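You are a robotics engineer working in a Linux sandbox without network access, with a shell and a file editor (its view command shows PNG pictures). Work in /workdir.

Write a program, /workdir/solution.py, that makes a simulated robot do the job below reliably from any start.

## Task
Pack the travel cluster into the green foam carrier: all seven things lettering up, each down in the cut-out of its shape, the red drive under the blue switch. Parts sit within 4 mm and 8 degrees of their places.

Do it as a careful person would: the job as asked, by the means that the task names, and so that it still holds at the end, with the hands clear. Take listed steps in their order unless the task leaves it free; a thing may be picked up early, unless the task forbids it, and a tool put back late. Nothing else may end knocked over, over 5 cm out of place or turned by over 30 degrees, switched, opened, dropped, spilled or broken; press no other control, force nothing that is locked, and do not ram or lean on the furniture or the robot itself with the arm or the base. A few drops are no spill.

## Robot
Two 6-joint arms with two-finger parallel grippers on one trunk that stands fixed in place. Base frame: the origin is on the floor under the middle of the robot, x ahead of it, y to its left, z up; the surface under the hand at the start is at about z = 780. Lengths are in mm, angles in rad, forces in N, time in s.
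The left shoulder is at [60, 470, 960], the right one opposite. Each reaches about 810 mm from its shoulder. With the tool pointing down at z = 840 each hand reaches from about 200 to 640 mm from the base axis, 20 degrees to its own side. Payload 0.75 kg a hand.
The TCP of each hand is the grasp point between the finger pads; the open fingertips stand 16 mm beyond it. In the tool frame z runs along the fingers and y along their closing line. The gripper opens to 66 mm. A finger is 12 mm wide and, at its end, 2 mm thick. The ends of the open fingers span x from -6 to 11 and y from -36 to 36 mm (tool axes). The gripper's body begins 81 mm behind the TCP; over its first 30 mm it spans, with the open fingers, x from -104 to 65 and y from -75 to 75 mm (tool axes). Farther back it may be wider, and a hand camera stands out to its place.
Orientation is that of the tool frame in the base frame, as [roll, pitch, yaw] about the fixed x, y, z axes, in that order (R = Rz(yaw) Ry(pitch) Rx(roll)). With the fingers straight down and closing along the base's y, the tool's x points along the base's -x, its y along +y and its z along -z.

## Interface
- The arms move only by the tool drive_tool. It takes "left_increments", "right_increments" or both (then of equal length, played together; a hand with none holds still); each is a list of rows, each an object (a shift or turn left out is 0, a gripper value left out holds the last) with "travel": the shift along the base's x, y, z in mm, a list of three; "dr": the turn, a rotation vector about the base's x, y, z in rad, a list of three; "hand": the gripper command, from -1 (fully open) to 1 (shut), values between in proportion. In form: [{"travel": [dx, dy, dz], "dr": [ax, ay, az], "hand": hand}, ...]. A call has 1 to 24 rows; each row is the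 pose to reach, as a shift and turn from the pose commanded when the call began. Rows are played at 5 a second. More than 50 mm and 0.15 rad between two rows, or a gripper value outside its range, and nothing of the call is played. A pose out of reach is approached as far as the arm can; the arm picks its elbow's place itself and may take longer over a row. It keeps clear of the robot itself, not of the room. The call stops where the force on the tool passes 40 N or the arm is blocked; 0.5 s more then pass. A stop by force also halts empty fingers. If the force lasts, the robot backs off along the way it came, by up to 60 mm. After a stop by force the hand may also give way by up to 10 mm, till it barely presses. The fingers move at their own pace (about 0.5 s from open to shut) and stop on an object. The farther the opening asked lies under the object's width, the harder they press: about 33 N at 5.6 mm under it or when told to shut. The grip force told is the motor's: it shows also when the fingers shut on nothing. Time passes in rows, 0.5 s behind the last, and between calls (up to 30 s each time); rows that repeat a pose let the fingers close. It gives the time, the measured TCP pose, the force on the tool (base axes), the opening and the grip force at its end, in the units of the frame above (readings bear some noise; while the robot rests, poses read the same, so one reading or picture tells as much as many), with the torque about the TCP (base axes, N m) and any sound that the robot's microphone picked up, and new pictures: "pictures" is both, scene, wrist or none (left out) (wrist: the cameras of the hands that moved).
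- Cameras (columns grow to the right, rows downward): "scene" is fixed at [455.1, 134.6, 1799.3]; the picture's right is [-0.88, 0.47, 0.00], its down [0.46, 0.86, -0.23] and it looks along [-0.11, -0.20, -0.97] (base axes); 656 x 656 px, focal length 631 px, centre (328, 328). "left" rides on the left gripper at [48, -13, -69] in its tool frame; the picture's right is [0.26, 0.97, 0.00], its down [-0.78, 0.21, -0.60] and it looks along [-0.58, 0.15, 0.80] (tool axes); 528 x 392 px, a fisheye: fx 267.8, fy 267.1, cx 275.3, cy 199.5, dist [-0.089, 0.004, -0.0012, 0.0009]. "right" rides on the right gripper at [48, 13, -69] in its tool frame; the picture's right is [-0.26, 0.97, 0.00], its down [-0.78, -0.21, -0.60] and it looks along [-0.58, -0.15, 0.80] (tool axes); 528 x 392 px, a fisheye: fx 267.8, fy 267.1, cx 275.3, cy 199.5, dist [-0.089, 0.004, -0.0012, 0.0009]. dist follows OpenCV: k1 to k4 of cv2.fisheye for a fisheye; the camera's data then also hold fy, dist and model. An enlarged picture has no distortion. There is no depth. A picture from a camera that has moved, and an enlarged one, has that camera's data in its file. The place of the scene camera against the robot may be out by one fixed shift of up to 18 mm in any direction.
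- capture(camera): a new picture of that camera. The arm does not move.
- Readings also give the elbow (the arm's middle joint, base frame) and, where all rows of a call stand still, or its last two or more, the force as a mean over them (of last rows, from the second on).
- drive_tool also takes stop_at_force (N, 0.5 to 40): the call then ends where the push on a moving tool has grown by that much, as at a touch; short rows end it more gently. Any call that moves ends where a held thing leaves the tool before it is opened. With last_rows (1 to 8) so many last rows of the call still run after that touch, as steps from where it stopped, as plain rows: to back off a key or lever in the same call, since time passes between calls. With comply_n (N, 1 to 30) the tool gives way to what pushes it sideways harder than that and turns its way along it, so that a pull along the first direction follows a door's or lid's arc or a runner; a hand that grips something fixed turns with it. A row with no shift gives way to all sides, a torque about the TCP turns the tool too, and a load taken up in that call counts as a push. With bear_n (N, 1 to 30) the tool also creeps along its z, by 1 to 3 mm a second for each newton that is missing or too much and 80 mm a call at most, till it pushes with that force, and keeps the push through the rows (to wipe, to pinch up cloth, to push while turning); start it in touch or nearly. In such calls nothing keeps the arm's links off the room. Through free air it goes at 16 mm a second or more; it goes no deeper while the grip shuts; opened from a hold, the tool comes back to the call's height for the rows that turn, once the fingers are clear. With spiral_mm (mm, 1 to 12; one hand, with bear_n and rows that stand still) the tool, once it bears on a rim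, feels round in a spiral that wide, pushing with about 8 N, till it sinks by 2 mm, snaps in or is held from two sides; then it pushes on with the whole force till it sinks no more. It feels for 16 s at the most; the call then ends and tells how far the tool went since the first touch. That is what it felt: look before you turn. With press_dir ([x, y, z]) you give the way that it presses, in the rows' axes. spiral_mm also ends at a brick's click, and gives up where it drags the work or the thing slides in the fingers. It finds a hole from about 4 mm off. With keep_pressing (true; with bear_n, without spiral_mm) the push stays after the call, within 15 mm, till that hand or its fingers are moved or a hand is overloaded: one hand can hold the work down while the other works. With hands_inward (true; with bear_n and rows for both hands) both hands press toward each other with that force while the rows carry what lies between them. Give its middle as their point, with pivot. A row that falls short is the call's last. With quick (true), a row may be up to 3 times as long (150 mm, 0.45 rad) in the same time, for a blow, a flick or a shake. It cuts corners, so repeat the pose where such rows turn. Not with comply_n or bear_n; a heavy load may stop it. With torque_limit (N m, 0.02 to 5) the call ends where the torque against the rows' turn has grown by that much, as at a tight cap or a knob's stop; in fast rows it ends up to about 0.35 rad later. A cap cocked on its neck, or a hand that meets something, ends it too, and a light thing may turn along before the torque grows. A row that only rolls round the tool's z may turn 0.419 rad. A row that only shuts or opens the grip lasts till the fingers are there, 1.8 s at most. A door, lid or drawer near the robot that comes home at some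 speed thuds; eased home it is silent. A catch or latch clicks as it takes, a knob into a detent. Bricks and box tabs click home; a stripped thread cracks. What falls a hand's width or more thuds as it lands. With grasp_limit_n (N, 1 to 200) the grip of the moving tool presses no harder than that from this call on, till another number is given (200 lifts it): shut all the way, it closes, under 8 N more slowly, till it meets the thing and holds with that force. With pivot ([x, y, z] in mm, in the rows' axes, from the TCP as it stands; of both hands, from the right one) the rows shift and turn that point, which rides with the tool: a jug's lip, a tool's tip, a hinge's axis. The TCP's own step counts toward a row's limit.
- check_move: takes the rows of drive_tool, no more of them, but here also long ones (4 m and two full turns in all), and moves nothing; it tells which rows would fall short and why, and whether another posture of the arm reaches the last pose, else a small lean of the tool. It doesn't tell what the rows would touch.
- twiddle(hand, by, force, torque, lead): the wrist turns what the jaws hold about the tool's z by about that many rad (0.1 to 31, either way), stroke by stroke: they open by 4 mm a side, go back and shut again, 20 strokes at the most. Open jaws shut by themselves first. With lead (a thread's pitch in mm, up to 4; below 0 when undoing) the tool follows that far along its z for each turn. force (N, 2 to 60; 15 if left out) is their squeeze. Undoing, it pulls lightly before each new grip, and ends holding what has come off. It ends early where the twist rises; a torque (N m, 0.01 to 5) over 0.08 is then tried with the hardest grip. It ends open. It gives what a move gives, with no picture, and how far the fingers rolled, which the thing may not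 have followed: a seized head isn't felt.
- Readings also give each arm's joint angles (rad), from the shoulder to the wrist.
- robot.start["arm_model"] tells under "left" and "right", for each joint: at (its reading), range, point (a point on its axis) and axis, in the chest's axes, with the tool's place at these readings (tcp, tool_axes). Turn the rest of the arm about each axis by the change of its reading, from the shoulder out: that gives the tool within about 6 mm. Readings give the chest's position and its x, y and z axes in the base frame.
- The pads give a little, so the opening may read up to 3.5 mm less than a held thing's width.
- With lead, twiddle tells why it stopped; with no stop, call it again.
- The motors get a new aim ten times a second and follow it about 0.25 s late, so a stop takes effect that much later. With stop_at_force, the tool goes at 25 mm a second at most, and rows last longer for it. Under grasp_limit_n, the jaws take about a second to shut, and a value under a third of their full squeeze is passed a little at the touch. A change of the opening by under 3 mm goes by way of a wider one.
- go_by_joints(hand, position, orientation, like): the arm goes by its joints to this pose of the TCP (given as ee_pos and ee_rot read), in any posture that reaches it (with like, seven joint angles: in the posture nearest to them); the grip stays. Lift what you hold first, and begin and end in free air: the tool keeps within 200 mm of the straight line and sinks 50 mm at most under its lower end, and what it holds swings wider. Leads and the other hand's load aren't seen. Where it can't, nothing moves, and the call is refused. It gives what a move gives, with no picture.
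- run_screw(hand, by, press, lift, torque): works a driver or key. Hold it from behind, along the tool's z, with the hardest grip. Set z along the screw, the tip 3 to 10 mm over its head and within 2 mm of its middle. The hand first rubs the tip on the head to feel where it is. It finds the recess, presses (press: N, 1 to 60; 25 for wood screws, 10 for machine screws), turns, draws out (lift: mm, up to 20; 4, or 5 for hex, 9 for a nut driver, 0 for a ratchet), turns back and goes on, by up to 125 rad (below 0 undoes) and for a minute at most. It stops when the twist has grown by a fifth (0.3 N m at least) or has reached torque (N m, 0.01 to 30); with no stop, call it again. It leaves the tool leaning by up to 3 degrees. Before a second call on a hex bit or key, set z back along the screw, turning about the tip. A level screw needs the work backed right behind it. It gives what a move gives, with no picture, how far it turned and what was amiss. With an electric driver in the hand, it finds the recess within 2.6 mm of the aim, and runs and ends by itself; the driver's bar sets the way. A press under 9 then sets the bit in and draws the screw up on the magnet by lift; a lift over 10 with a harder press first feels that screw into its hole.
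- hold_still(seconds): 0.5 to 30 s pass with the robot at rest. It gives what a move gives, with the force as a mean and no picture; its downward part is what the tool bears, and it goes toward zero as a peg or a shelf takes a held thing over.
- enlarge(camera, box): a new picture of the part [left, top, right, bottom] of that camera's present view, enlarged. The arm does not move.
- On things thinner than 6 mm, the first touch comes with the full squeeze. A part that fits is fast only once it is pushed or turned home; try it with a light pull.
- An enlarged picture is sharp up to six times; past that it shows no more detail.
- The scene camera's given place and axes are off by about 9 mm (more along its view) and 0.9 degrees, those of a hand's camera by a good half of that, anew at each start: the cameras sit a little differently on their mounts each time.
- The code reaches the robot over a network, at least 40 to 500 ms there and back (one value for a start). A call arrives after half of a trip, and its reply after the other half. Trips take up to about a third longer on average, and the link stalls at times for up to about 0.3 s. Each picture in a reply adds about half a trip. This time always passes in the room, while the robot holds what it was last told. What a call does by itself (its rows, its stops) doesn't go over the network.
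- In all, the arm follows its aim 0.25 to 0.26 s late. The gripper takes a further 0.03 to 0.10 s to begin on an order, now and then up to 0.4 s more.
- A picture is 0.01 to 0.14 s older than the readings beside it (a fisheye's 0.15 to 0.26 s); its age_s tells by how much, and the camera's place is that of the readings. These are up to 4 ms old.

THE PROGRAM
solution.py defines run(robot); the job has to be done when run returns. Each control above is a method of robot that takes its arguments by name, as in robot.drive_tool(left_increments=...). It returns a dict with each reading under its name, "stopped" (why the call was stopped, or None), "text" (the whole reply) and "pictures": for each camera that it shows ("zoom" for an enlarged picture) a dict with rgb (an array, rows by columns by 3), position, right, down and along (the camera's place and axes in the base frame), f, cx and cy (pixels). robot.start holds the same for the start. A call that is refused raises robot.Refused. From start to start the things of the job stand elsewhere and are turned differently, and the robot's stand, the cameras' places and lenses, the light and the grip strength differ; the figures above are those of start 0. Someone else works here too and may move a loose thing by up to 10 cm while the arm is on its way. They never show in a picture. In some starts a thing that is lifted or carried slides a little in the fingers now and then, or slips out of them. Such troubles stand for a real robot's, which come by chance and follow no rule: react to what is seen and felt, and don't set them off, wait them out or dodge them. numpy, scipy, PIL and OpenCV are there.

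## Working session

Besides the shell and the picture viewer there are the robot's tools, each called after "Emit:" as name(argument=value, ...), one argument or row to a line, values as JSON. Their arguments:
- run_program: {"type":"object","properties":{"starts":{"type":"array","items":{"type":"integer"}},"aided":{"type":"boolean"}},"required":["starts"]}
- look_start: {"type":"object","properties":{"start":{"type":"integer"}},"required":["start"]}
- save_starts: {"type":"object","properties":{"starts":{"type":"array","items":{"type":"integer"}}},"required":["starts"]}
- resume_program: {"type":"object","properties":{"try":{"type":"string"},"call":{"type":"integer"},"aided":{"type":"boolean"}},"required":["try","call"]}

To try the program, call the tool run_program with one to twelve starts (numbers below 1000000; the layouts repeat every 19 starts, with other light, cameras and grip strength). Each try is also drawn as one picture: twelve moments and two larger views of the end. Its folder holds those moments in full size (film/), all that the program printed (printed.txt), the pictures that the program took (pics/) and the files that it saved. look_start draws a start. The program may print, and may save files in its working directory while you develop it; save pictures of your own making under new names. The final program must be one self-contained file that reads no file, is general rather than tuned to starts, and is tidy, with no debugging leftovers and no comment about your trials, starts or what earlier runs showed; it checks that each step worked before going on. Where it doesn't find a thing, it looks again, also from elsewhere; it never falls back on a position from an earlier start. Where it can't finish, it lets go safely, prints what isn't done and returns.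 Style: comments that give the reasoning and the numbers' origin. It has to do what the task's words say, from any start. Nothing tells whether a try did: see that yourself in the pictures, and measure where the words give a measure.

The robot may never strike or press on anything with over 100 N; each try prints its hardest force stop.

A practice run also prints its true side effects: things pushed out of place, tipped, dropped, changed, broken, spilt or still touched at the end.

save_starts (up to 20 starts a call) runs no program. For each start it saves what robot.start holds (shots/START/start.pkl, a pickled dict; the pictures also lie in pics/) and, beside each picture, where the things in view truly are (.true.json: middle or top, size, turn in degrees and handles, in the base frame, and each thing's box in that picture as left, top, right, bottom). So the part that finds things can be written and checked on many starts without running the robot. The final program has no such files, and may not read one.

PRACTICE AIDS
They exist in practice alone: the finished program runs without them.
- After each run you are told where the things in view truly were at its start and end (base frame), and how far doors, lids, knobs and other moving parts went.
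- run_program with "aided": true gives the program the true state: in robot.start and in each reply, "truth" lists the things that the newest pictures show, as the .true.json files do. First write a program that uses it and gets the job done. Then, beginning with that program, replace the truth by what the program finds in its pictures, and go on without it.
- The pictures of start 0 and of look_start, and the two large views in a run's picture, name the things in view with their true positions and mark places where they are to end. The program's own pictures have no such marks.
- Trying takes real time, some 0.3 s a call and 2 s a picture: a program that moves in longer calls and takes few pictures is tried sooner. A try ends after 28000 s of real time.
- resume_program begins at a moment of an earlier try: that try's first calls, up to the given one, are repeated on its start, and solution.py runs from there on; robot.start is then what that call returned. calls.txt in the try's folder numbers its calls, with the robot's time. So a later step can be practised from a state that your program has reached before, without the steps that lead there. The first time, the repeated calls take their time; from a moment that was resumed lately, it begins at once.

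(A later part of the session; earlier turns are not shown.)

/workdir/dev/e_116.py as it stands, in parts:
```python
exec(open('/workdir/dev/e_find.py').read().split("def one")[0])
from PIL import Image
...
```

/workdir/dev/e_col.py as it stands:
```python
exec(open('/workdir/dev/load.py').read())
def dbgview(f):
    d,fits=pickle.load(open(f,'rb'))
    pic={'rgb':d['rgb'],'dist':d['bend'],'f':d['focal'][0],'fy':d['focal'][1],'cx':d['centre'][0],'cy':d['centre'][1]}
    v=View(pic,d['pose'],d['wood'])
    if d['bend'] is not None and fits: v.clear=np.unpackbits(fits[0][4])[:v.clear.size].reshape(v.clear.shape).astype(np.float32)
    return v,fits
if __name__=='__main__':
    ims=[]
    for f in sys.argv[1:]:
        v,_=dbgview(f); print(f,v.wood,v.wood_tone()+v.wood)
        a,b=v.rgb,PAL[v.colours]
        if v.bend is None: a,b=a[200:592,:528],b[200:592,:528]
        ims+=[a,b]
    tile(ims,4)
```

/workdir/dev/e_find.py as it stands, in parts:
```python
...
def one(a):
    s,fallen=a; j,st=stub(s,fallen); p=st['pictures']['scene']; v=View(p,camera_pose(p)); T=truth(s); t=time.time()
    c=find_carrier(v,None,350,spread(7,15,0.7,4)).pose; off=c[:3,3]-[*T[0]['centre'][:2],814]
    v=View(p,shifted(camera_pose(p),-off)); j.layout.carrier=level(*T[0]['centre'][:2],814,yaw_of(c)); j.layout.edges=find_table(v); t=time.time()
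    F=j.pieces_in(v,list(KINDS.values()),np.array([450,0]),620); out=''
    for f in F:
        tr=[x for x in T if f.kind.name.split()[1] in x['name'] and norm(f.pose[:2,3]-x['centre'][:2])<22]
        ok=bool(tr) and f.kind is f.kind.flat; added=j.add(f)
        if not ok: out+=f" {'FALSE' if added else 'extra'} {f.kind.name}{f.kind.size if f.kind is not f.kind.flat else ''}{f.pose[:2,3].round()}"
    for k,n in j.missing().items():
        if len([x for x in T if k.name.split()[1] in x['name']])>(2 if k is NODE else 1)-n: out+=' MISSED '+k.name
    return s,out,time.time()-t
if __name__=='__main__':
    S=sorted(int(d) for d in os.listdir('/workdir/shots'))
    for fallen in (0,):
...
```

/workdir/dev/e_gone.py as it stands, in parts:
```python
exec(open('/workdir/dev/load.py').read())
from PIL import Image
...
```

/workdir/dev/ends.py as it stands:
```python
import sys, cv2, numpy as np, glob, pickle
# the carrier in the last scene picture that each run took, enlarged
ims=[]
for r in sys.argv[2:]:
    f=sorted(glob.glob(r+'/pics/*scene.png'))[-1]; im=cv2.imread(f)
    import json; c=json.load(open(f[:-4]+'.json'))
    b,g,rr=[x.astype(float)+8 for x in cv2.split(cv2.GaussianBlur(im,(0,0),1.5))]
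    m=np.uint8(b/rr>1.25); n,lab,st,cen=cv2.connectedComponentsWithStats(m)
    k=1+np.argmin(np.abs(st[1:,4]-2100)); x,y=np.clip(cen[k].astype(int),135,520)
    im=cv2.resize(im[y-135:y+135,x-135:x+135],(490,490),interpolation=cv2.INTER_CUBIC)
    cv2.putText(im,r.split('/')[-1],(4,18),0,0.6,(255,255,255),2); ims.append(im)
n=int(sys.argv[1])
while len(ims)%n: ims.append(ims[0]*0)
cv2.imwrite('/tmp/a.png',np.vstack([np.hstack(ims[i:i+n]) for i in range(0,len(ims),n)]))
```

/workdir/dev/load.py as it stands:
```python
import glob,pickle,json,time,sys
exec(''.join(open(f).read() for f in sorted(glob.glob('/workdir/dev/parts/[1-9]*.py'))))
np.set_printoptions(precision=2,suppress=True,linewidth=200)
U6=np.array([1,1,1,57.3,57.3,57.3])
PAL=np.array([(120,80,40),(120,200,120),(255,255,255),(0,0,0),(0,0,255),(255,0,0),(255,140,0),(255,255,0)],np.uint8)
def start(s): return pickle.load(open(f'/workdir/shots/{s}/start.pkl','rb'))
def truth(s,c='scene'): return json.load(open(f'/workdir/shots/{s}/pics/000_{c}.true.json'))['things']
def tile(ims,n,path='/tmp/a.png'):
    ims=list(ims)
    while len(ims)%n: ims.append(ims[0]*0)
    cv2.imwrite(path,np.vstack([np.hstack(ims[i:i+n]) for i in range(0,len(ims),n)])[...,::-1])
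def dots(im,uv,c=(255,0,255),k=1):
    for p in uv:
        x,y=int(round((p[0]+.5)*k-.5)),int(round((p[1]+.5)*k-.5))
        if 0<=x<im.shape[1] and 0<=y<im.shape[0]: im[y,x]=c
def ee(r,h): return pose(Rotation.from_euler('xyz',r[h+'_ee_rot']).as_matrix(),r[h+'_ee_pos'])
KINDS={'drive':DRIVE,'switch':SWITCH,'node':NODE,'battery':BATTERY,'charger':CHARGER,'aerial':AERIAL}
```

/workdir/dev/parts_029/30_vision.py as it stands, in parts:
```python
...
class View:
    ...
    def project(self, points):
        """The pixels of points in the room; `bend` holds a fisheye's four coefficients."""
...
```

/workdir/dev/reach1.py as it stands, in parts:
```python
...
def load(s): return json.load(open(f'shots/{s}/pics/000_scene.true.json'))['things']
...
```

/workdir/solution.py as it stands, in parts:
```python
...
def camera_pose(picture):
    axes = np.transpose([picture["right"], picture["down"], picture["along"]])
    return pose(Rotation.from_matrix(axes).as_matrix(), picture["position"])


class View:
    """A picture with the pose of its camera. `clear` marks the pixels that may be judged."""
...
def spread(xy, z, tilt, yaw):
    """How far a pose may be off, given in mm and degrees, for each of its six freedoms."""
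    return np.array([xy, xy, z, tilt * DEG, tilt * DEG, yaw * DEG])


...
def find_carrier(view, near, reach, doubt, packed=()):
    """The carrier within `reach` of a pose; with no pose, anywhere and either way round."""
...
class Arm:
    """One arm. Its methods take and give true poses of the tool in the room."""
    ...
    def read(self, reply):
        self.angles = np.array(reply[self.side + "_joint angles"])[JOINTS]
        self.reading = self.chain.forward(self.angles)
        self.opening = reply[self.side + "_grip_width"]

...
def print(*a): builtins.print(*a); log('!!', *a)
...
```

Emit:
save_starts(
  starts=[220,221,222,223,224,225,226,227,228,229,230,231,232,233,234,235,236,237,238,239],
)

```text
shots/220: start.pkl, pics/000_scene.true.json, pics/000_right.true.json, pics/000_left.true.json
shots/221: start.pkl, pics/000_scene.true.json, pics/000_right.true.json, pics/000_left.true.json
shots/222: start.pkl, pics/000_scene.true.json, pics/000_right.true.json, pics/000_left.true.json
shots/223: start.pkl, pics/000_scene.true.json, pics/000_right.true.json, pics/000_left.true.json
shots/224: start.pkl, pics/000_scene.true.json, pics/000_right.true.json, pics/000_left.true.json
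shots/225: start.pkl, pics/000_scene.true.json, pics/000_right.true.json, pics/000_left.true.json
shots/226: start.pkl, pics/000_scene.true.json, pics/000_right.true.json, pics/000_left.true.json
shots/227: start.pkl, pics/000_scene.true.json, pics/000_right.true.json, pics/000_left.true.json
shots/228: start.pkl, pics/000_scene.true.json, pics/000_right.true.json, pics/000_left.true.json
shots/229: start.pkl, pics/000_scene.true.json, pics/000_right.true.json, pics/000_left.true.json
shots/230: start.pkl, pics/000_scene.true.json, pics/000_right.true.json, pics/000_left.true.json
shots/231: start.pkl, pics/000_scene.true.json, pics/000_right.true.json, pics/000_left.true.json
shots/232: start.pkl, pics/000_scene.true.json, pics/000_right.true.json, pics/000_left.true.json
shots/233: start.pkl, pics/000_scene.true.json, pics/000_right.true.json, pics/000_left.true.json
shots/234: start.pkl, pics/000_scene.true.json, pics/000_right.true.json, pics/000_left.true.json
shots/235: start.pkl, pics/000_scene.true.json, pics/000_right.true.json, pics/000_left.true.json
shots/236: start.pkl, pics/000_scene.true.json, pics/000_right.true.json, pics/000_left.true.json
shots/237: start.pkl, pics/000_scene.true.json, pics/000_right.true.json, pics/000_left.true.json
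shots/238: start.pkl, pics/000_scene.true.json, pics/000_right.true.json, pics/000_left.true.json
shots/239: start.pkl, pics/000_scene.true.json, pics/000_right.true.json, pics/000_left.true.json
```

Emit:
save_starts(
  starts=[240,241,242,243,244,245,246,247,248,249,250,251,252,253,254,255,256,257,258,259],
)

```text
shots/240: start.pkl, pics/000_scene.true.json, pics/000_right.true.json, pics/000_left.true.json
shots/241: start.pkl, pics/000_scene.true.json, pics/000_right.true.json, pics/000_left.true.json
shots/242: start.pkl, pics/000_scene.true.json, pics/000_right.true.json, pics/000_left.true.json
shots/243: start.pkl, pics/000_scene.true.json, pics/000_right.true.json, pics/000_left.true.json
shots/244: start.pkl, pics/000_scene.true.json, pics/000_right.true.json, pics/000_left.true.json
shots/245: start.pkl, pics/000_scene.true.json, pics/000_right.true.json, pics/000_left.true.json
shots/246: start.pkl, pics/000_scene.true.json, pics/000_right.true.json, pics/000_left.true.json
shots/247: start.pkl, pics/000_scene.true.json, pics/000_right.true.json, pics/000_left.true.json
shots/248: start.pkl, pics/000_scene.true.json, pics/000_right.true.json, pics/000_left.true.json
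shots/249: start.pkl, pics/000_scene.true.json, pics/000_right.true.json, pics/000_left.true.json
shots/250: start.pkl, pics/000_scene.true.json, pics/000_right.true.json, pics/000_left.true.json
shots/251: start.pkl, pics/000_scene.true.json, pics/000_right.true.json, pics/000_left.true.json
shots/252: start.pkl, pics/000_scene.true.json, pics/000_right.true.json, pics/000_left.true.json
shots/253: start.pkl, pics/000_scene.true.json, pics/000_right.true.json, pics/000_left.true.json
shots/254: start.pkl, pics/000_scene.true.json, pics/000_right.true.json, pics/000_left.true.json
shots/255: start.pkl, pics/000_scene.true.json, pics/000_right.true.json, pics/000_left.true.json
shots/256: start.pkl, pics/000_scene.true.json, pics/000_right.true.json, pics/000_left.true.json
shots/257: start.pkl, pics/000_scene.true.json, pics/000_right.true.json, pics/000_left.true.json
shots/258: start.pkl, pics/000_scene.true.json, pics/000_right.true.json, pics/000_left.true.json
shots/259: start.pkl, pics/000_scene.true.json, pics/000_right.true.json, pics/000_left.true.json
```

Emit:
save_starts(
  starts=[260,261,262,263,264,265,266,267,268,269,270,271,272,273,274,275,276,277,278,279],
)

```text
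shots/260: start.pkl, pics/000_scene.true.json, pics/000_right.true.json, pics/000_left.true.json
shots/261: start.pkl, pics/000_scene.true.json, pics/000_right.true.json, pics/000_left.true.json
shots/262: start.pkl, pics/000_scene.true.json, pics/000_right.true.json, pics/000_left.true.json
shots/263: start.pkl, pics/000_scene.true.json, pics/000_right.true.json, pics/000_left.true.json
shots/264: start.pkl, pics/000_scene.true.json, pics/000_right.true.json, pics/000_left.true.json
shots/265: start.pkl, pics/000_scene.true.json, pics/000_right.true.json, pics/000_left.true.json
shots/266: start.pkl, pics/000_scene.true.json, pics/000_right.true.json, pics/000_left.true.json
shots/267: start.pkl, pics/000_scene.true.json, pics/000_right.true.json, pics/000_left.true.json
shots/268: start.pkl, pics/000_scene.true.json, pics/000_right.true.json, pics/000_left.true.json
shots/269: start.pkl, pics/000_scene.true.json, pics/000_right.true.json, pics/000_left.true.json
shots/270: start.pkl, pics/000_scene.true.json, pics/000_right.true.json, pics/000_left.true.json
shots/271: start.pkl, pics/000_scene.true.json, pics/000_right.true.json, pics/000_left.true.json
shots/272: start.pkl, pics/000_scene.true.json, pics/000_right.true.json, pics/000_left.true.json
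shots/273: start.pkl, pics/000_scene.true.json, pics/000_right.true.json, pics/000_left.true.json
shots/274: start.pkl, pics/000_scene.true.json, pics/000_right.true.json, pics/000_left.true.json
shots/275: start.pkl, pics/000_scene.true.json, pics/000_right.true.json, pics/000_left.true.json
shots/276: start.pkl, pics/000_scene.true.json, pics/000_right.true.json, pics/000_left.true.json
shots/277: start.pkl, pics/000_scene.true.json, pics/000_right.true.json, pics/000_left.true.json
shots/278: start.pkl, pics/000_scene.true.json, pics/000_right.true.json, pics/000_left.true.json
shots/279: start.pkl, pics/000_scene.true.json, pics/000_right.true.json, pics/000_left.true.json
```

```bash
cd /workdir/dev; ls ../shots | wc -l; grep -c note_emptied ../solution.py; cat > e_screen.py <<'E'
exec(open('/workdir/dev/e_find.py').read().split("if __name__=='__main__':\n    S=")[0])
def light(s):
    st=start(s); out=[]
    for c in ('scene','left','right'):
        p=st['pictures'][c]; v=View(p,camera_pose(p)); out.append(v.wood)
    sh=[]
    for h in ('left','right'):
        class Rb: pass
        rb=Rb(); rb.start=st; sh.append(Arm(rb,h).mount_share)
    p=st['pictures']['scene']; v=View(p,camera_pose(p)); q=find_carrier(v,None,350,spread(7,15,0.7,4)).quality
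    try: txt=one((s,0))[1]
    except Exception as x: txt='ERR '+repr(x)
    return s,np.array(out),sh,q,txt
if __name__=='__main__':
    R=Pool(2).map(light,[116,117]+list(range(200,280))); pickle.dump(R,open('/tmp/screen.pkl','wb'))
    W=np.array([r[1] for r in R]); S=np.array([r[0] for r in R])
    for c,n in enumerate(('scene','left','right')):
        for k,m in enumerate(('r/g','b/g','g')):
            o=np.argsort(W[:,c,k]); print(n,m,'low',[(int(S[i]),round(float(W[i,c,k]),2)) for i in o[:3]],'high',[(int(S[i]),round(float(W[i,c,k]),2)) for i in o[-4:]])
    for r in R:
        if r[4] or min(r[2])<0.75 or r[3]<0.8: print(r[0],np.round(r[2],2),round(r[3],2),r[4])
E
time python3 e_screen.py
```

```text
139
2
scene r/g low [(226, 0.25), (225, 0.26), (257, 0.26)] high [(209, 0.37), (278, 0.38), (239, 0.38), (266, 0.38)]
scene b/g low [(278, -0.51), (276, -0.5), (264, -0.5)] high [(211, -0.41), (273, -0.41), (250, -0.41), (226, -0.4)]
scene g low [(220, 4.55), (239, 4.58), (240, 4.61)] high [(218, 5.02), (215, 5.07), (211, 5.11), (116, 5.13)]
left r/g low [(233, 0.25), (276, 0.25), (242, 0.26)] high [(244, 0.36), (278, 0.36), (245, 0.37), (220, 0.38)]
left b/g low [(245, -0.53), (220, -0.51), (278, -0.51)] high [(273, -0.41), (222, -0.41), (250, -0.41), (226, -0.39)]
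left g low [(201, 4.52), (236, 4.55), (240, 4.57)] high [(270, 5.04), (211, 5.04), (228, 5.06), (210, 5.09)]
right r/g low [(212, 0.21), (210, 0.24), (225, 0.24)] high [(240, 0.36), (266, 0.36), (241, 0.36), (277, 0.41)]
right b/g low [(241, -0.51), (277, -0.51), (278, -0.51)] high [(212, -0.41), (210, -0.41), (250, -0.41), (226, -0.41)]
right g low [(251, 4.46), (227, 4.47), (241, 4.48)] high [(270, 5.04), (206, 5.04), (235, 5.11), (210, 5.29)]
116 [1.   0.97] 0.99  extra orange battery[611.  85.]
200 [0.98 0.96] 0.68 
201 [0.98 0.99] 0.78 
203 [0.98 0.97] 0.89  MISSED blue switch
204 [0.93 0.93] 0.99  extra orange battery[429. 255.]
205 [0.8  0.96] 1.0  MISSED black charger
208 [0.85 0.94] 0.96  FALSE white node[ 742. -506.]
210 [1.   0.95] 0.72 
211 [0.91 0.85] 1.0  extra orange battery[610.  99.] MISSED white node
212 [0.99 0.9 ] 0.66  MISSED white node MISSED black charger
213 [0.93 0.9 ] 1.0  extra orange battery[ 763. -518.]
215 [0.98 0.84] 1.0  extra orange battery[ 772. -350.] extra white node[ 761. -358.] MISSED black charger
216 [0.9  0.95] 0.99  extra white node[ 749. -392.]
217 [1.   0.83] 1.0  extra white node[ 746. -363.]
218 [0.92 0.91] 1.0  MISSED orange battery
219 [0.94 0.99] 0.95  MISSED white node
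220 [1. 1.] 1.0  MISSED yellow aerial
222 [0.98 0.91] 0.89  FALSE white node[ 814. -403.]
223 [0.9  0.89] 1.0  extra orange battery[ 508. -450.]
224 [0.87 0.94] 1.0  MISSED black charger
225 [0.97 0.99] 0.82  extra orange battery[ 331. -382.] MISSED yellow aerial
228 [0.89 0.99] 0.82  extra white node[ 724. -424.] MISSED red drive
229 [1.   0.92] 1.0  extra black charger[ 769. -518.]
230 [0.97 0.93] 0.93  MISSED black charger
235 [0.89 0.97] 1.0  extra black charger[ 756. -522.] extra white node[ 696. -569.]
237 [0.99 0.91] 0.95  extra black charger[242. 275.]
238 [0.93 0.97] 1.0  extra white node[778. 195.]
243 [0.99 1.  ] 1.0  extra orange battery[291.  76.] extra white node[ 734. -523.]
245 [0.8  0.95] 1.0  extra white node[ 795. -308.]
249 [0.99 0.87] 0.96  MISSED blue switch MISSED white node
252 [0.94 0.94] 0.99  extra white node[ 401. -361.] MISSED black charger MISSED yellow aerial
253 [0.98 0.9 ] 1.0  MISSED white node
254 [0.89 0.96] 0.95  MISSED yellow aerial
256 [1.   0.98] 1.0  MISSED white node MISSED black charger
257 [0.96 0.97] 1.0  extra orange battery[ 708. -471.] extra white node[778. 177.]
259 [0.92 0.85] 1.0  FALSE white node[435. 256.]
262 [0.84 0.98] 0.73  MISSED white node
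265 [0.96 0.99] 1.0  MISSED yellow aerial
266 [0.95 0.95] 0.98  MISSED black charger
268 [0.98 0.98] 0.87  MISSED black charger
271 [0.9  0.99] 1.0  FALSE orange battery[ 251. -172.]
274 [0.99 0.94] 0.88  MISSED black charger
276 [0.97 0.97] 0.93  extra white node[779. 192.]
277 [1.   0.96] 0.74  MISSED black charger
279 [0.98 0.98] 0.89  extra orange battery[270. 288.] MISSED white node
real	2m32.228s
user	4m34.547s
sys	0m4.564s
```

```bash
cd /workdir/dev; cat > e_miss.py <<'E'
exec(open('/workdir/dev/load.py').read())
import re
R=pickle.load(open('/tmp/screen.pkl','rb')); ims=[]
for s,_,_,_,txt in R:
    p=start(s)['pictures']['scene']; v=View(p,camera_pose(p)); T=truth(s); pts=[]
    for m in re.findall(r'MISSED \w+ (\w+)',txt): pts+=[(m,t['centre']) for t in T if m in t['name']]
    for m,x,y in re.findall(r'FALSE \w+ (\w+)\[\s*(-?\d+)\.\s+(-?\d+)\.\]',txt): pts.append(('F '+m,[float(x),float(y),791]))
    for m,c in pts:
        u=v.project(np.array(c,float)); im=cv2.getRectSubPix(p['rgb'],(90,90),tuple(map(float,u))); im=cv2.resize(im,None,fx=2,fy=2,interpolation=cv2.INTER_CUBIC)
        cv2.putText(im,f'{s} {m}',(2,14),0,0.5,(0,255,255),1); ims.append(im)
tile(ims,8)
E
python3 e_miss.py
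```

```text
(no output)
```

View /tmp/a.png

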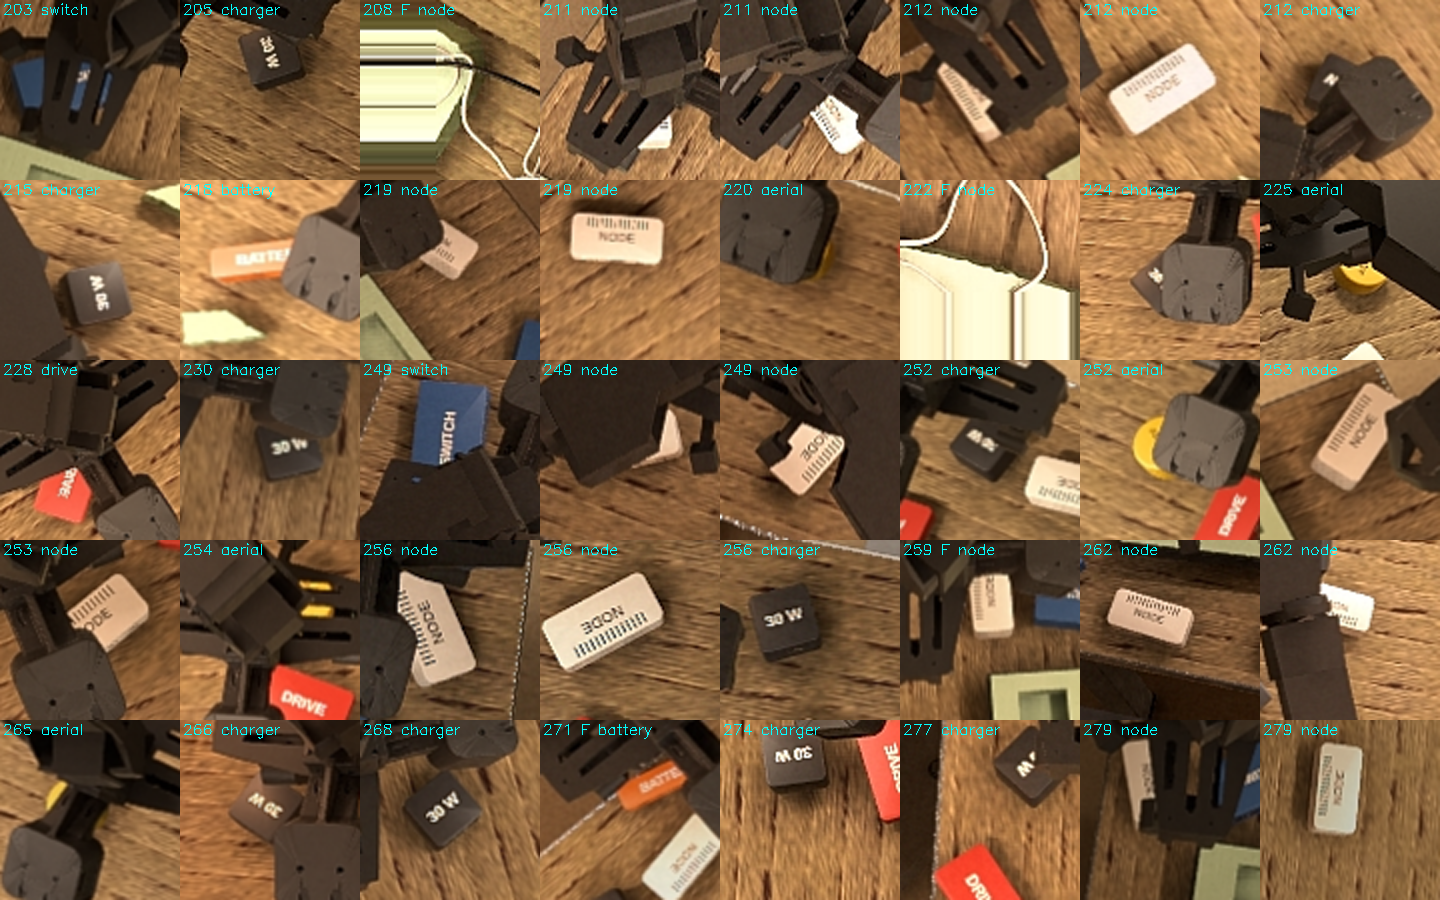

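Emit:
run_program(
  starts=[116,211,215,210,235,220,227,212,277,226],
)

```text
start 116: the program ran to its end; ended at 533 s after 288 calls; force stops 0; side effects: none; picture: runs/036_start116/film.png
truly, at the start (base frame, mm): green foam carrier middle [457.0, 109.0, 797.0], turned 1.0 degrees; red pocket drive middle [354.0, -248.0, 788.0], turned -90.0 degrees; blue pocket switch middle [481.0, 328.0, 791.0], turned 15.0 degrees; white slim node middle [337.0, 308.0, 791.0], turned -56.0 degrees; white slim node middle [320.0, -132.0, 791.0], turned 159.0 degrees; orange battery middle [432.0, -341.0, 792.0], turned -20.0 degrees; black charger middle [457.0, -49.0, 794.0], turned 25.0 degrees; yellow puck aerial middle [579.0, -130.0, 791.0], turned -20.0 degrees; foam wedge middle [556.0, -313.0, 789.0], turned -90.0 degrees
truly, at the end (base frame, mm): green foam carrier middle [457.0, 109.0, 797.0], turned 2.0 degrees; blue pocket switch middle [475.0, 135.0, 813.0], turned 2.0 degrees; white slim node middle [385.0, 108.0, 814.0], turned -88.0 degrees; white slim node middle [325.0, 105.0, 814.0], turned 92.0 degrees; orange battery middle [478.0, 61.0, 813.0], turned 2.0 degrees; black charger middle [577.0, 75.0, 811.0], turned 92.0 degrees; yellow puck aerial middle [575.0, 147.0, 813.0], turned -2.0 degrees
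truly, parts that move: charge level button slides from 0 (shut) to 1 (open) mm: -0 at the start, -0 to -0 on the way, -0 at the end
the white node lies otherwise than was planned for
All seven things are packed.

start 211: the program ran to its end; ended at 649 s after 299 calls; force stops 0; side effects: none; picture: runs/036_start211/film.png
truly, at the start (base frame, mm): green foam carrier middle [457.0, 110.0, 797.0], turned 1.0 degrees; red pocket drive middle [354.0, -248.0, 788.0], turned -90.0 degrees; blue pocket switch middle [481.0, 328.0, 791.0], turned 15.0 degrees; white slim node middle [336.0, 308.0, 791.0], turned -56.0 degrees; white slim node middle [320.0, -131.0, 791.0], turned 159.0 degrees; orange battery middle [432.0, -341.0, 792.0], turned -20.0 degrees; black charger middle [457.0, -49.0, 794.0], turned 25.0 degrees; yellow puck aerial middle [579.0, -130.0, 791.0], turned -20.0 degrees; foam wedge middle [556.0, -313.0, 789.0], turned -90.0 degrees; router lead usb plug middle [715.0, -140.0, 784.0], turned 37.0 degrees
truly, at the end (base frame, mm): green foam carrier middle [456.0, 108.0, 797.0], turned 2.0 degrees; blue pocket switch middle [474.0, 134.0, 813.0], turned 2.0 degrees; white slim node middle [384.0, 106.0, 814.0], turned -88.0 degrees; white slim node middle [324.0, 102.0, 814.0], turned 92.0 degrees; orange battery middle [477.0, 60.0, 813.0], turned 3.0 degrees; black charger middle [577.0, 75.0, 811.0], turned 92.0 degrees; yellow puck aerial middle [573.0, 148.0, 813.0], turned -169.0 degrees
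truly, parts that move: charge level button slides from 0 (shut) to 1 (open) mm: -0 at the start, -0 to -0 on the way, -0 at the end
the red drive is no longer where it was
All seven things are packed.

start 215: the program ran to its end; ended at 460 s after 248 calls; force stops 0; side effects: none; picture: runs/036_start215/film.png
truly, at the start (base frame, mm): green foam carrier middle [440.0, 234.0, 797.0], turned -179.0 degrees; red pocket drive middle [308.0, 65.0, 788.0], turned -118.0 degrees; blue pocket switch middle [443.0, 395.0, 791.0], turned -131.0 degrees; white slim node middle [294.0, 404.0, 791.0], turned 122.0 degrees; white slim node middle [350.0, -45.0, 791.0], turned 108.0 degrees; orange battery middle [466.0, 69.0, 792.0], turned 25.0 degrees; black charger middle [447.0, -223.0, 794.0], turned 35.0 degrees; yellow puck aerial middle [313.0, -362.0, 791.0], turned 43.0 degrees; foam wedge middle [556.0, -263.0, 789.0], turned -90.0 degrees; router lead usb plug middle [715.0, -90.0, 784.0], turned 37.0 degrees
truly, at the end (base frame, mm): green foam carrier middle [441.0, 233.0, 797.0], turned -178.0 degrees; blue pocket switch middle [423.0, 208.0, 813.0], turned -178.0 degrees; white slim node middle [511.0, 234.0, 814.0], turned 91.0 degrees; white slim node middle [571.0, 236.0, 814.0], turned 92.0 degrees; orange battery middle [420.0, 282.0, 813.0], turned 2.0 degrees; black charger middle [319.0, 268.0, 811.0], turned 2.0 degrees; yellow puck aerial middle [321.0, 196.0, 813.0], turned 86.0 degrees
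truly, parts that move: charge level button slides from 0 (shut) to 1 (open) mm: -0 at the start, -0 to -0 on the way, -0 at the end
All seven things are packed.

start 210: the program ran to its end; ended at 604 s after 323 calls; force stops 0; side effects: none; picture: runs/036_start210/film.png
truly, at the start (base frame, mm): green foam carrier middle [474.0, 112.0, 797.0], turned 10.0 degrees; red pocket drive middle [453.0, -266.0, 788.0], turned 117.0 degrees; blue pocket switch middle [556.0, 319.0, 791.0], turned -101.0 degrees; white slim node middle [336.0, 320.0, 791.0], turned 17.0 degrees; white slim node middle [407.0, -62.0, 791.0], turned -102.0 degrees; orange battery middle [300.0, -65.0, 792.0], turned 45.0 degrees; black charger middle [471.0, -415.0, 794.0], turned -59.0 degrees; yellow puck aerial middle [533.0, -108.0, 791.0], turned 3.0 degrees; foam wedge middle [556.0, -313.0, 789.0], turned -90.0 degrees
truly, at the end (base frame, mm): green foam carrier middle [458.0, 129.0, 797.0], turned 11.0 degrees; blue pocket switch middle [471.0, 157.0, 813.0], turned 11.0 degrees; white slim node middle [389.0, 114.0, 814.0], turned -79.0 degrees; white slim node middle [329.0, 102.0, 814.0], turned -79.0 degrees; orange battery middle [486.0, 83.0, 813.0], turned -170.0 degrees; black charger middle [583.0, 117.0, 811.0], turned 11.0 degrees; yellow puck aerial middle [569.0, 184.0, 813.0], turned 58.0 degrees
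truly, parts that move: charge level button slides from 0 (shut) to 1 (open) mm: -0 at the start, -0 to -0 on the way, -0 at the end
the blue switch lies otherwise than was planned for
the left arm was stopped: stopped in row 1 (left hand): the held thing left the tool; the commanded pose is now the measured one
All seven things are packed.

start 235: the program ran to its end; ended at 510 s after 285 calls; force stops 0; side effects: none; picture: runs/036_start235/film.png
truly, at the start (base frame, mm): green foam carrier middle [527.0, 67.0, 797.0], turned -34.0 degrees; red pocket drive middle [389.0, -188.0, 788.0], turned 67.0 degrees; blue pocket switch middle [512.0, 312.0, 791.0], turned 106.0 degrees; white slim node middle [377.0, 308.0, 791.0], turned 105.0 degrees; white slim node middle [554.0, -194.0, 791.0], turned -20.0 degrees; orange battery middle [438.0, -402.0, 792.0], turned -55.0 degrees; black charger middle [348.0, -362.0, 794.0], turned 41.0 degrees; yellow puck aerial middle [305.0, -187.0, 791.0], turned 161.0 degrees; foam wedge middle [556.0, -313.0, 789.0], turned -90.0 degrees
truly, at the end (base frame, mm): green foam carrier middle [526.0, 80.0, 797.0], turned -30.0 degrees; blue pocket switch middle [556.0, 91.0, 813.0], turned 150.0 degrees; white slim node middle [463.0, 116.0, 814.0], turned 60.0 degrees; white slim node middle [411.0, 146.0, 814.0], turned 59.0 degrees; orange battery middle [517.0, 28.0, 813.0], turned 148.0 degrees; black charger middle [609.0, -13.0, 811.0], turned 150.0 degrees; yellow puck aerial middle [647.0, 49.0, 813.0], turned 14.0 degrees
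truly, parts that move: charge level button slides from 0 (shut) to 1 (open) mm: -0 at the start, -0 to -0 on the way, -0 at the end
All seven things are packed.

start 220: the program ran to its end; ended at 554 s after 282 calls; force stops 0; side effects: none; picture: runs/036_start220/film.png
truly, at the start (base frame, mm): green foam carrier middle [542.0, -63.0, 797.0], turned 7.0 degrees; red pocket drive middle [327.0, -336.0, 788.0], turned -54.0 degrees; blue pocket switch middle [347.0, 127.0, 791.0], turned 18.0 degrees; white slim node middle [540.0, 121.0, 791.0], turned -152.0 degrees; white slim node middle [511.0, -459.0, 791.0], turned -115.0 degrees; orange battery middle [513.0, -336.0, 792.0], turned 135.0 degrees; black charger middle [359.0, -234.0, 794.0], turned -131.0 degrees; yellow puck aerial middle [359.0, -448.0, 791.0], turned 137.0 degrees; foam wedge middle [606.0, -363.0, 789.0], turned -90.0 degrees; thin foam sliver middle [670.0, -416.0, 781.0], turned -90.0 degrees
truly, at the end (base frame, mm): green foam carrier middle [547.0, -69.0, 797.0], turned 1.0 degrees; blue pocket switch middle [566.0, -45.0, 813.0], turned 1.0 degrees; white slim node middle [415.0, -71.0, 814.0], turned 91.0 degrees; white slim node middle [475.0, -71.0, 814.0], turned 91.0 degrees; orange battery middle [568.0, -118.0, 813.0], turned -179.0 degrees; black charger middle [666.0, -104.0, 811.0], turned 91.0 degrees; yellow puck aerial middle [666.0, -33.0, 813.0], turned 47.0 degrees
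truly, parts that move: charge level button slides from 0 (shut) to 1 (open) mm: -0 at the start, -0 to -0 on the way, -0 at the end
the orange battery is no longer where it was
All seven things are packed.

start 227: the program ran to its end; ended at 483 s after 232 calls; force stops 0; side effects: none; picture: runs/036_start227/film.png
truly, at the start (base frame, mm): green foam carrier middle [441.0, -62.0, 797.0], turned -2.0 degrees; red pocket drive middle [314.0, -248.0, 788.0], turned -42.0 degrees; blue pocket switch middle [444.0, 232.0, 791.0], turned 74.0 degrees; white slim node middle [448.0, 114.0, 791.0], turned -42.0 degrees; white slim node middle [524.0, -313.0, 791.0], turned -55.0 degrees; orange battery middle [354.0, -387.0, 792.0], turned -155.0 degrees; black charger middle [601.0, -310.0, 794.0], turned -86.0 degrees; yellow puck aerial middle [460.0, -520.0, 791.0], turned -94.0 degrees; foam wedge middle [556.0, -413.0, 789.0], turned -90.0 degrees; router lead usb plug middle [715.0, -240.0, 784.0], turned 37.0 degrees
truly, at the end (base frame, mm): green foam carrier middle [439.0, -64.0, 797.0], turned -2.0 degrees; red pocket drive middle [460.0, -42.0, 793.0], turned 178.0 degrees; blue pocket switch middle [460.0, -42.0, 813.0], turned -2.0 degrees; white slim node middle [308.0, -59.0, 814.0], turned -92.0 degrees; white slim node middle [369.0, -62.0, 814.0], turned -92.0 degrees; orange battery middle [456.0, -115.0, 813.0], turned 178.0 degrees; black charger middle [557.0, -107.0, 811.0], turned -93.0 degrees; yellow puck aerial middle [560.0, -36.0, 813.0], turned 148.0 degrees
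truly, parts that move: charge level button slides from 0 (shut) to 1 (open) mm: -0 at the start, -0 to -0 on the way, -0 at the end
All seven things are packed.

start 212: the program ran to its end; ended at 555 s after 259 calls; force stops 0; side effects: none; picture: runs/036_start212/film.png
truly, at the start (base frame, mm): green foam carrier middle [415.0, -45.0, 797.0], turned -90.0 degrees; red pocket drive middle [290.0, -171.0, 788.0], turned 81.0 degrees; blue pocket switch middle [500.0, 222.0, 791.0], turned 2.0 degrees; white slim node middle [329.0, 229.0, 791.0], turned 90.0 degrees; white slim node middle [530.0, -295.0, 791.0], turned -1.0 degrees; orange battery middle [357.0, -500.0, 792.0], turned -160.0 degrees; black charger middle [582.0, -116.0, 794.0], turned 119.0 degrees; yellow puck aerial middle [373.0, -371.0, 791.0], turned 141.0 degrees; foam wedge middle [556.0, -413.0, 789.0], turned -90.0 degrees; router lead usb plug middle [715.0, -240.0, 784.0], turned 37.0 degrees; thin foam sliver middle [620.0, -466.0, 781.0], turned -90.0 degrees
truly, at the end (base frame, mm): green foam carrier middle [398.0, -34.0, 797.0], turned -78.0 degrees; blue pocket switch middle [424.0, -48.0, 813.0], turned -78.0 degrees; white slim node middle [370.0, 93.0, 814.0], turned 12.0 degrees; white slim node middle [383.0, 34.0, 814.0], turned -168.0 degrees; orange battery middle [353.0, -64.0, 813.0], turned -79.0 degrees; black charger middle [386.0, -159.0, 811.0], turned 102.0 degrees; yellow puck aerial middle [455.0, -144.0, 813.0], turned -171.0 degrees
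truly, parts that move: charge level button slides from 0 (shut) to 1 (open) mm: -0 at the start, -0 to -0 on the way, -0 at the end
All seven things are packed.

start 277: the program ran to its end; ended at 560 s after 287 calls; force stops 1, the hardest at 40 N; side effects: none; picture: runs/036_start277/film.png
truly, at the start (base frame, mm): green foam carrier middle [542.0, -63.0, 797.0], turned 7.0 degrees; red pocket drive middle [327.0, -336.0, 788.0], turned -54.0 degrees; blue pocket switch middle [347.0, 127.0, 791.0], turned 18.0 degrees; white slim node middle [540.0, 121.0, 791.0], turned -152.0 degrees; white slim node middle [511.0, -459.0, 791.0], turned -114.0 degrees; orange battery middle [513.0, -336.0, 792.0], turned 135.0 degrees; black charger middle [359.0, -234.0, 794.0], turned -131.0 degrees; yellow puck aerial middle [359.0, -448.0, 791.0], turned 137.0 degrees; foam wedge middle [606.0, -363.0, 789.0], turned -90.0 degrees; thin foam sliver middle [670.0, -415.0, 781.0], turned -90.0 degrees
truly, at the end (base frame, mm): green foam carrier middle [558.0, -86.0, 797.0], turned 5.0 degrees; blue pocket switch middle [575.0, -61.0, 813.0], turned 5.0 degrees; white slim node middle [429.0, -99.0, 814.0], turned 95.0 degrees; white slim node middle [489.0, -93.0, 814.0], turned 96.0 degrees; orange battery middle [584.0, -132.0, 813.0], turned -175.0 degrees; black charger middle [680.0, -113.0, 811.0], turned 5.0 degrees; yellow puck aerial middle [675.0, -42.0, 813.0], turned 21.0 degrees
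truly, parts that move: charge level button slides from 0 (shut) to 1 (open) mm: -0 at the start, -0 to -0 on the way, -0 at the end
the right arm was stopped: stopped in row 1 (right hand): the force on the tool passed its limit at 40 N (the readings are from after the stop); the commanded pose is now the measured one
All seven things are packed.

start 226: the program ran to its end; ended at 713 s after 326 calls; force stops 0; side effects: none; picture: runs/036_start226/film.png
truly, at the start (base frame, mm): green foam carrier middle [572.0, 125.0, 797.0], turned 3.0 degrees; red pocket drive middle [378.0, -22.0, 788.0], turned -180.0 degrees; blue pocket switch middle [560.0, 397.0, 791.0], turned -106.0 degrees; white slim node middle [452.0, 397.0, 791.0], turned 25.0 degrees; white slim node middle [621.0, -95.0, 791.0], turned 116.0 degrees; orange battery middle [460.0, -148.0, 792.0], turned -127.0 degrees; black charger middle [555.0, -315.0, 794.0], turned 120.0 degrees; yellow puck aerial middle [429.0, -241.0, 791.0], turned 7.0 degrees; foam wedge middle [606.0, -213.0, 789.0], turned -90.0 degrees
truly, at the end (base frame, mm): green foam carrier middle [581.0, 140.0, 797.0], turned 4.0 degrees; blue pocket switch middle [600.0, 164.0, 813.0], turned -176.0 degrees; white slim node middle [511.0, 136.0, 814.0], turned 94.0 degrees; white slim node middle [451.0, 132.0, 814.0], turned 94.0 degrees; orange battery middle [603.0, 92.0, 813.0], turned -176.0 degrees; black charger middle [702.0, 112.0, 811.0], turned -176.0 degrees; yellow puck aerial middle [698.0, 183.0, 813.0], turned 72.0 degrees
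truly, parts that move: charge level button slides from 0 (shut) to 1 (open) mm: -0 at the start, -0 to -0 on the way, -0 at the end; node 1 cooling fan turns from 0 (shut) to 360 (open) degrees: -0 at the start, -0 to -0 on the way, -0 at the end
All seven things are packed.
```

```bash
cd /workdir/runs; grep "  shift" 036*/log.txt | cut -c1-200; grep -E "^==|^!!|inserted False" 036_start277/log.txt; grep -B22 -A6 "passed its limit" 036_start277/log.txt | cut -c1-220 | head -70; python3 ../dev/ends.py 5 036_start*
```

```text
036_start116/log.txt:  shift [ 0.4 15.4 -8.7] [(array([ 1.2,  3.1, -0.6]), np.float64(-4.4), np.float64(1.0)), (array([-0.2,  1.6, -3. ]), np.float64(-2.4), np.float64(0.97))]
036_start210/log.txt:  shift [ -7.3 -13.6   1.6] [(array([-3.8,  1.6,  4.3]), np.float64(0.1), np.float64(1.0)), (array([ 3.3, -0.6,  2. ]), np.float64(1.2), np.float64(0.95))]
036_start211/log.txt:  shift [-28.1  -0.4   7.4] [(array([1.4, 3.3, 0. ]), np.float64(-2.8), np.float64(0.91)), (array([-0.3,  1.4, -2.7]), np.float64(-2.9), np.float64(0.93))]
036_start212/log.txt:  shift [ 6.5 -4.3 -3. ] [(array([4.8, 1. , 6. ]), np.float64(-5.5), np.float64(0.99)), (array([-3.2,  0.1,  1.6]), np.float64(-0.4), np.float64(0.97))]
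036_start215/log.txt:  shift [13.8 15.7 19.5] [(array([-6.8, -0.5,  7.6]), np.float64(2.6), np.float64(0.98)), (array([1. , 1.5, 0.7]), np.float64(-2.4), np.float64(0.86))]
036_start220/log.txt:  shift [13.2 12.1 -1.8] [(array([-0.6, -1.5, -1.3]), np.float64(2.8), np.float64(1.0)), (array([-3.1,  0.4, -0.2]), np.float64(-2.1), np.float64(1.0))]
036_start226/log.txt:  shift [ 18.4 -21.  -15.5] [(array([-0.1,  0.5, -0.2]), np.float64(-0.3), np.float64(0.98)), (array([ 0.9, -0.2,  2.1]), np.float64(0.7), np.float64(0.96))]
036_start227/log.txt:  shift [-16.8   2.   11.6] [(array([-2.5, -0.4,  2.6]), np.float64(1.9), np.float64(0.93)), (array([-0.4,  0.8,  0.5]), np.float64(-0.8), np.float64(0.96))]
036_start235/log.txt:  shift [ -6.5   1.4 -24.8] [(array([ 0.8,  0.7, -1.7]), np.float64(-0.3), np.float64(0.96)), (array([ 4.9, -1.2, -6.4]), np.float64(2.5), np.float64(0.97))]
036_start277/log.txt:  shift [-34.3 -26.9 -20.3] [(array([-0.5, -1.5, -2.1]), np.float64(2.8), np.float64(1.0)), (array([-3.2,  0.6, -1.1]), np.float64(-2.6), np.float64(0.96))]
== pack white node from [ 504.1 -458.   780. ] right lean -10 t=36 cpu=6 mem=378
== pack white node from [542.7 124.  780. ] left lean -26 t=112 cpu=10 mem=378
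== relay black charger from [ 356.6 -232.2  780. ] to [ 402. -320.] right lean -0 t=195 cpu=15 mem=378
== drag carrier [ -40. -120.  -15.] right lean -20 t=228 cpu=18 mem=378
== pack orange battery from [ 508.2 -335.   780. ] right lean -0 t=266 cpu=20 mem=378
== pack red drive from [ 321.9 -332.   780. ] right lean -0 t=334 cpu=23 mem=378
== pack black charger from [ 402. -320.  780.] right lean -10 t=405 cpu=25 mem=378
== pack yellow aerial from [ 353.3 -445.9  780. ] right lean -20 t=480 cpu=27 mem=378
== relay blue switch from [350.5 130.5 780. ] to [354.   0.] left lean -0 t=541 cpu=30 mem=378
== pack blue switch from [354.   0. 780.] right lean -0 t=574 cpu=31 mem=378
== drag carrier [ 42.3 117.1  17.2] right lean -20 t=650 cpu=33 mem=378
!! the right arm was stopped: stopped in row 1 (right hand): the force on the tool passed its limit at 40 N (the readings are from after the stop); the commanded pose is now the measured one
!! All seven things are packed.
   rel [-0.8  0.8 -1.3  8.1 -0.2 -0.1] gap [0.3 2.4] depth 5.5 held [ 2.9 -0.1  2.4] err [-3.3  0.9 -1.1] -3.4
    go right [ 522.6 -168.8  835.6] miss [-3.1 -1.8 -5.9 -0.5  0.9  0.1] open 55.8 T
      #98 W carrier at [ 499.6 -181.5  814.6] yaw -11.6 tilt 0.1 moved [ 0.8 -0.5  0.6 -0.  -0.1 -0.2] q 0.99 238 n1
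   rel [-1.  -0.9  1.3  8.9 -0.6  0.1] gap [0.2 0.6] depth 3.5 held [ 2.9 -0.1  2.4] err [-3.3  0.9 -1.1] -4.1
    go right [ 524.3 -164.2  828.3] miss [ 0.1 -1.9 -3.7 -0.3  0.4 -0.5] open 55.8 T
      #99 W carrier at [ 498.1 -180.7  812.2] yaw -11.3 tilt 0.4 moved [-1.7  0.5 -1.8 -0.1  0.3  0.3] q 0.99 226 n1
   rel [-0.9 -1.  -6.3  0.3 -0.6  0.1] gap [0.4 0.1] depth 6.9 held [ 2.9 -0.1  2.4] err [-3.5  0.6 -1.1] -2.1
  -- inserted True
    go right [ 524.2 -162.1  878.1] miss [-2.7 -0.1 -4.1 -0.   0.4 -0. ] open 66.0 
      #100 W blue switch at [ 522.  -162.   802.8] yaw -10.9 tilt 1.3 moved [-0.3 -1.  -1.2  1.2 -0.5  0.4] q 1.00 209 n1
      #100 W carrier at [ 499.  -181.1  814.5] yaw -10.8 tilt 0.1 moved [ 0.9 -0.2  0.5  0.1 -0.   0.5] q 0.99 366 n1
    go right [ 224.1 -516.9 1116.1] miss [ -2.7  -3.2 -13.   -2.    0.5  -0.2] open 66.0 
      #101 S carrier at [ 498.8 -180.5  811. ] yaw -10.6 tilt 1.2 moved [-0.3  0.7 -3.   1.2 -0.2  0.2] q 0.97 704 n1
  survey carrier [ 498.8 -180.5] -10.6 [] clutter 361 packed 7
== drag carrier [ 42.3 117.1  17.2] right lean -20 t=650 cpu=33 mem=378
    go right [ 477.  -227.3  902.8] miss [ 4.1  2.3  9.8  0.8 -2.2 -0. ] open 40.1 
      #102 W carrier at [ 500.8 -185.3  809.9] yaw -11.8 tilt 0.3 moved [ 2.9 -4.3 -4.1  0.1  0.2 -1.2] q 0.99 478 n1
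    go right [ 494.8 -235.3  856.7] miss [-0.4  1.7 -1.1 -0.1 -0.1 -0.1] open 40.1 
      #103 W carrier at [ 501.7 -185.3  814.2] yaw -12.0 tilt 0.3 moved [ 0.5  0.4  0.2 -0.2 -0.1 -0.2] q 0.98 440 n1
    go right [ 503.9 -236.7  832.3] miss [ 2.2 -0.3  0.7 -0.3 -0.3  0.1] open 40.1 
    go right [ 561.2 -117.1  831.5] miss [-14.4  22.4  -0.5   1.2  -0.1   1.6] open 23.5 T
    go right [ 576.2 -135.5  832.6] miss [-0.5  1.3  1.6  0.4 -0.5  0.1] open 23.5 
!! the right arm was stopped: stopped in row 1 (right hand): the force on the tool passed its limit at 40 N (the readings are from after the stop); the commanded pose is now the measured one
    go right [ 562.3 -137.4  873.6] miss [ 0.7 -0.3  2.9  0.2 -0.2  0. ] open 38.8 
    go right [ 224.1 -516.9 1116.1] miss [ -2.2  -2.3 -13.3   0.5  -2.2   0.1] open 65.6 
      #104 S carrier at [557.3 -86.4 814.7] yaw 4.8 tilt 0.9 moved [ 33.9 108.1   0.7   0.9  -0.1  16.8] q 1.00 726 n2
  survey carrier [557.3 -86.4] 4.8 [] clutter 362 packed 7
!! All seven things are packed.
```

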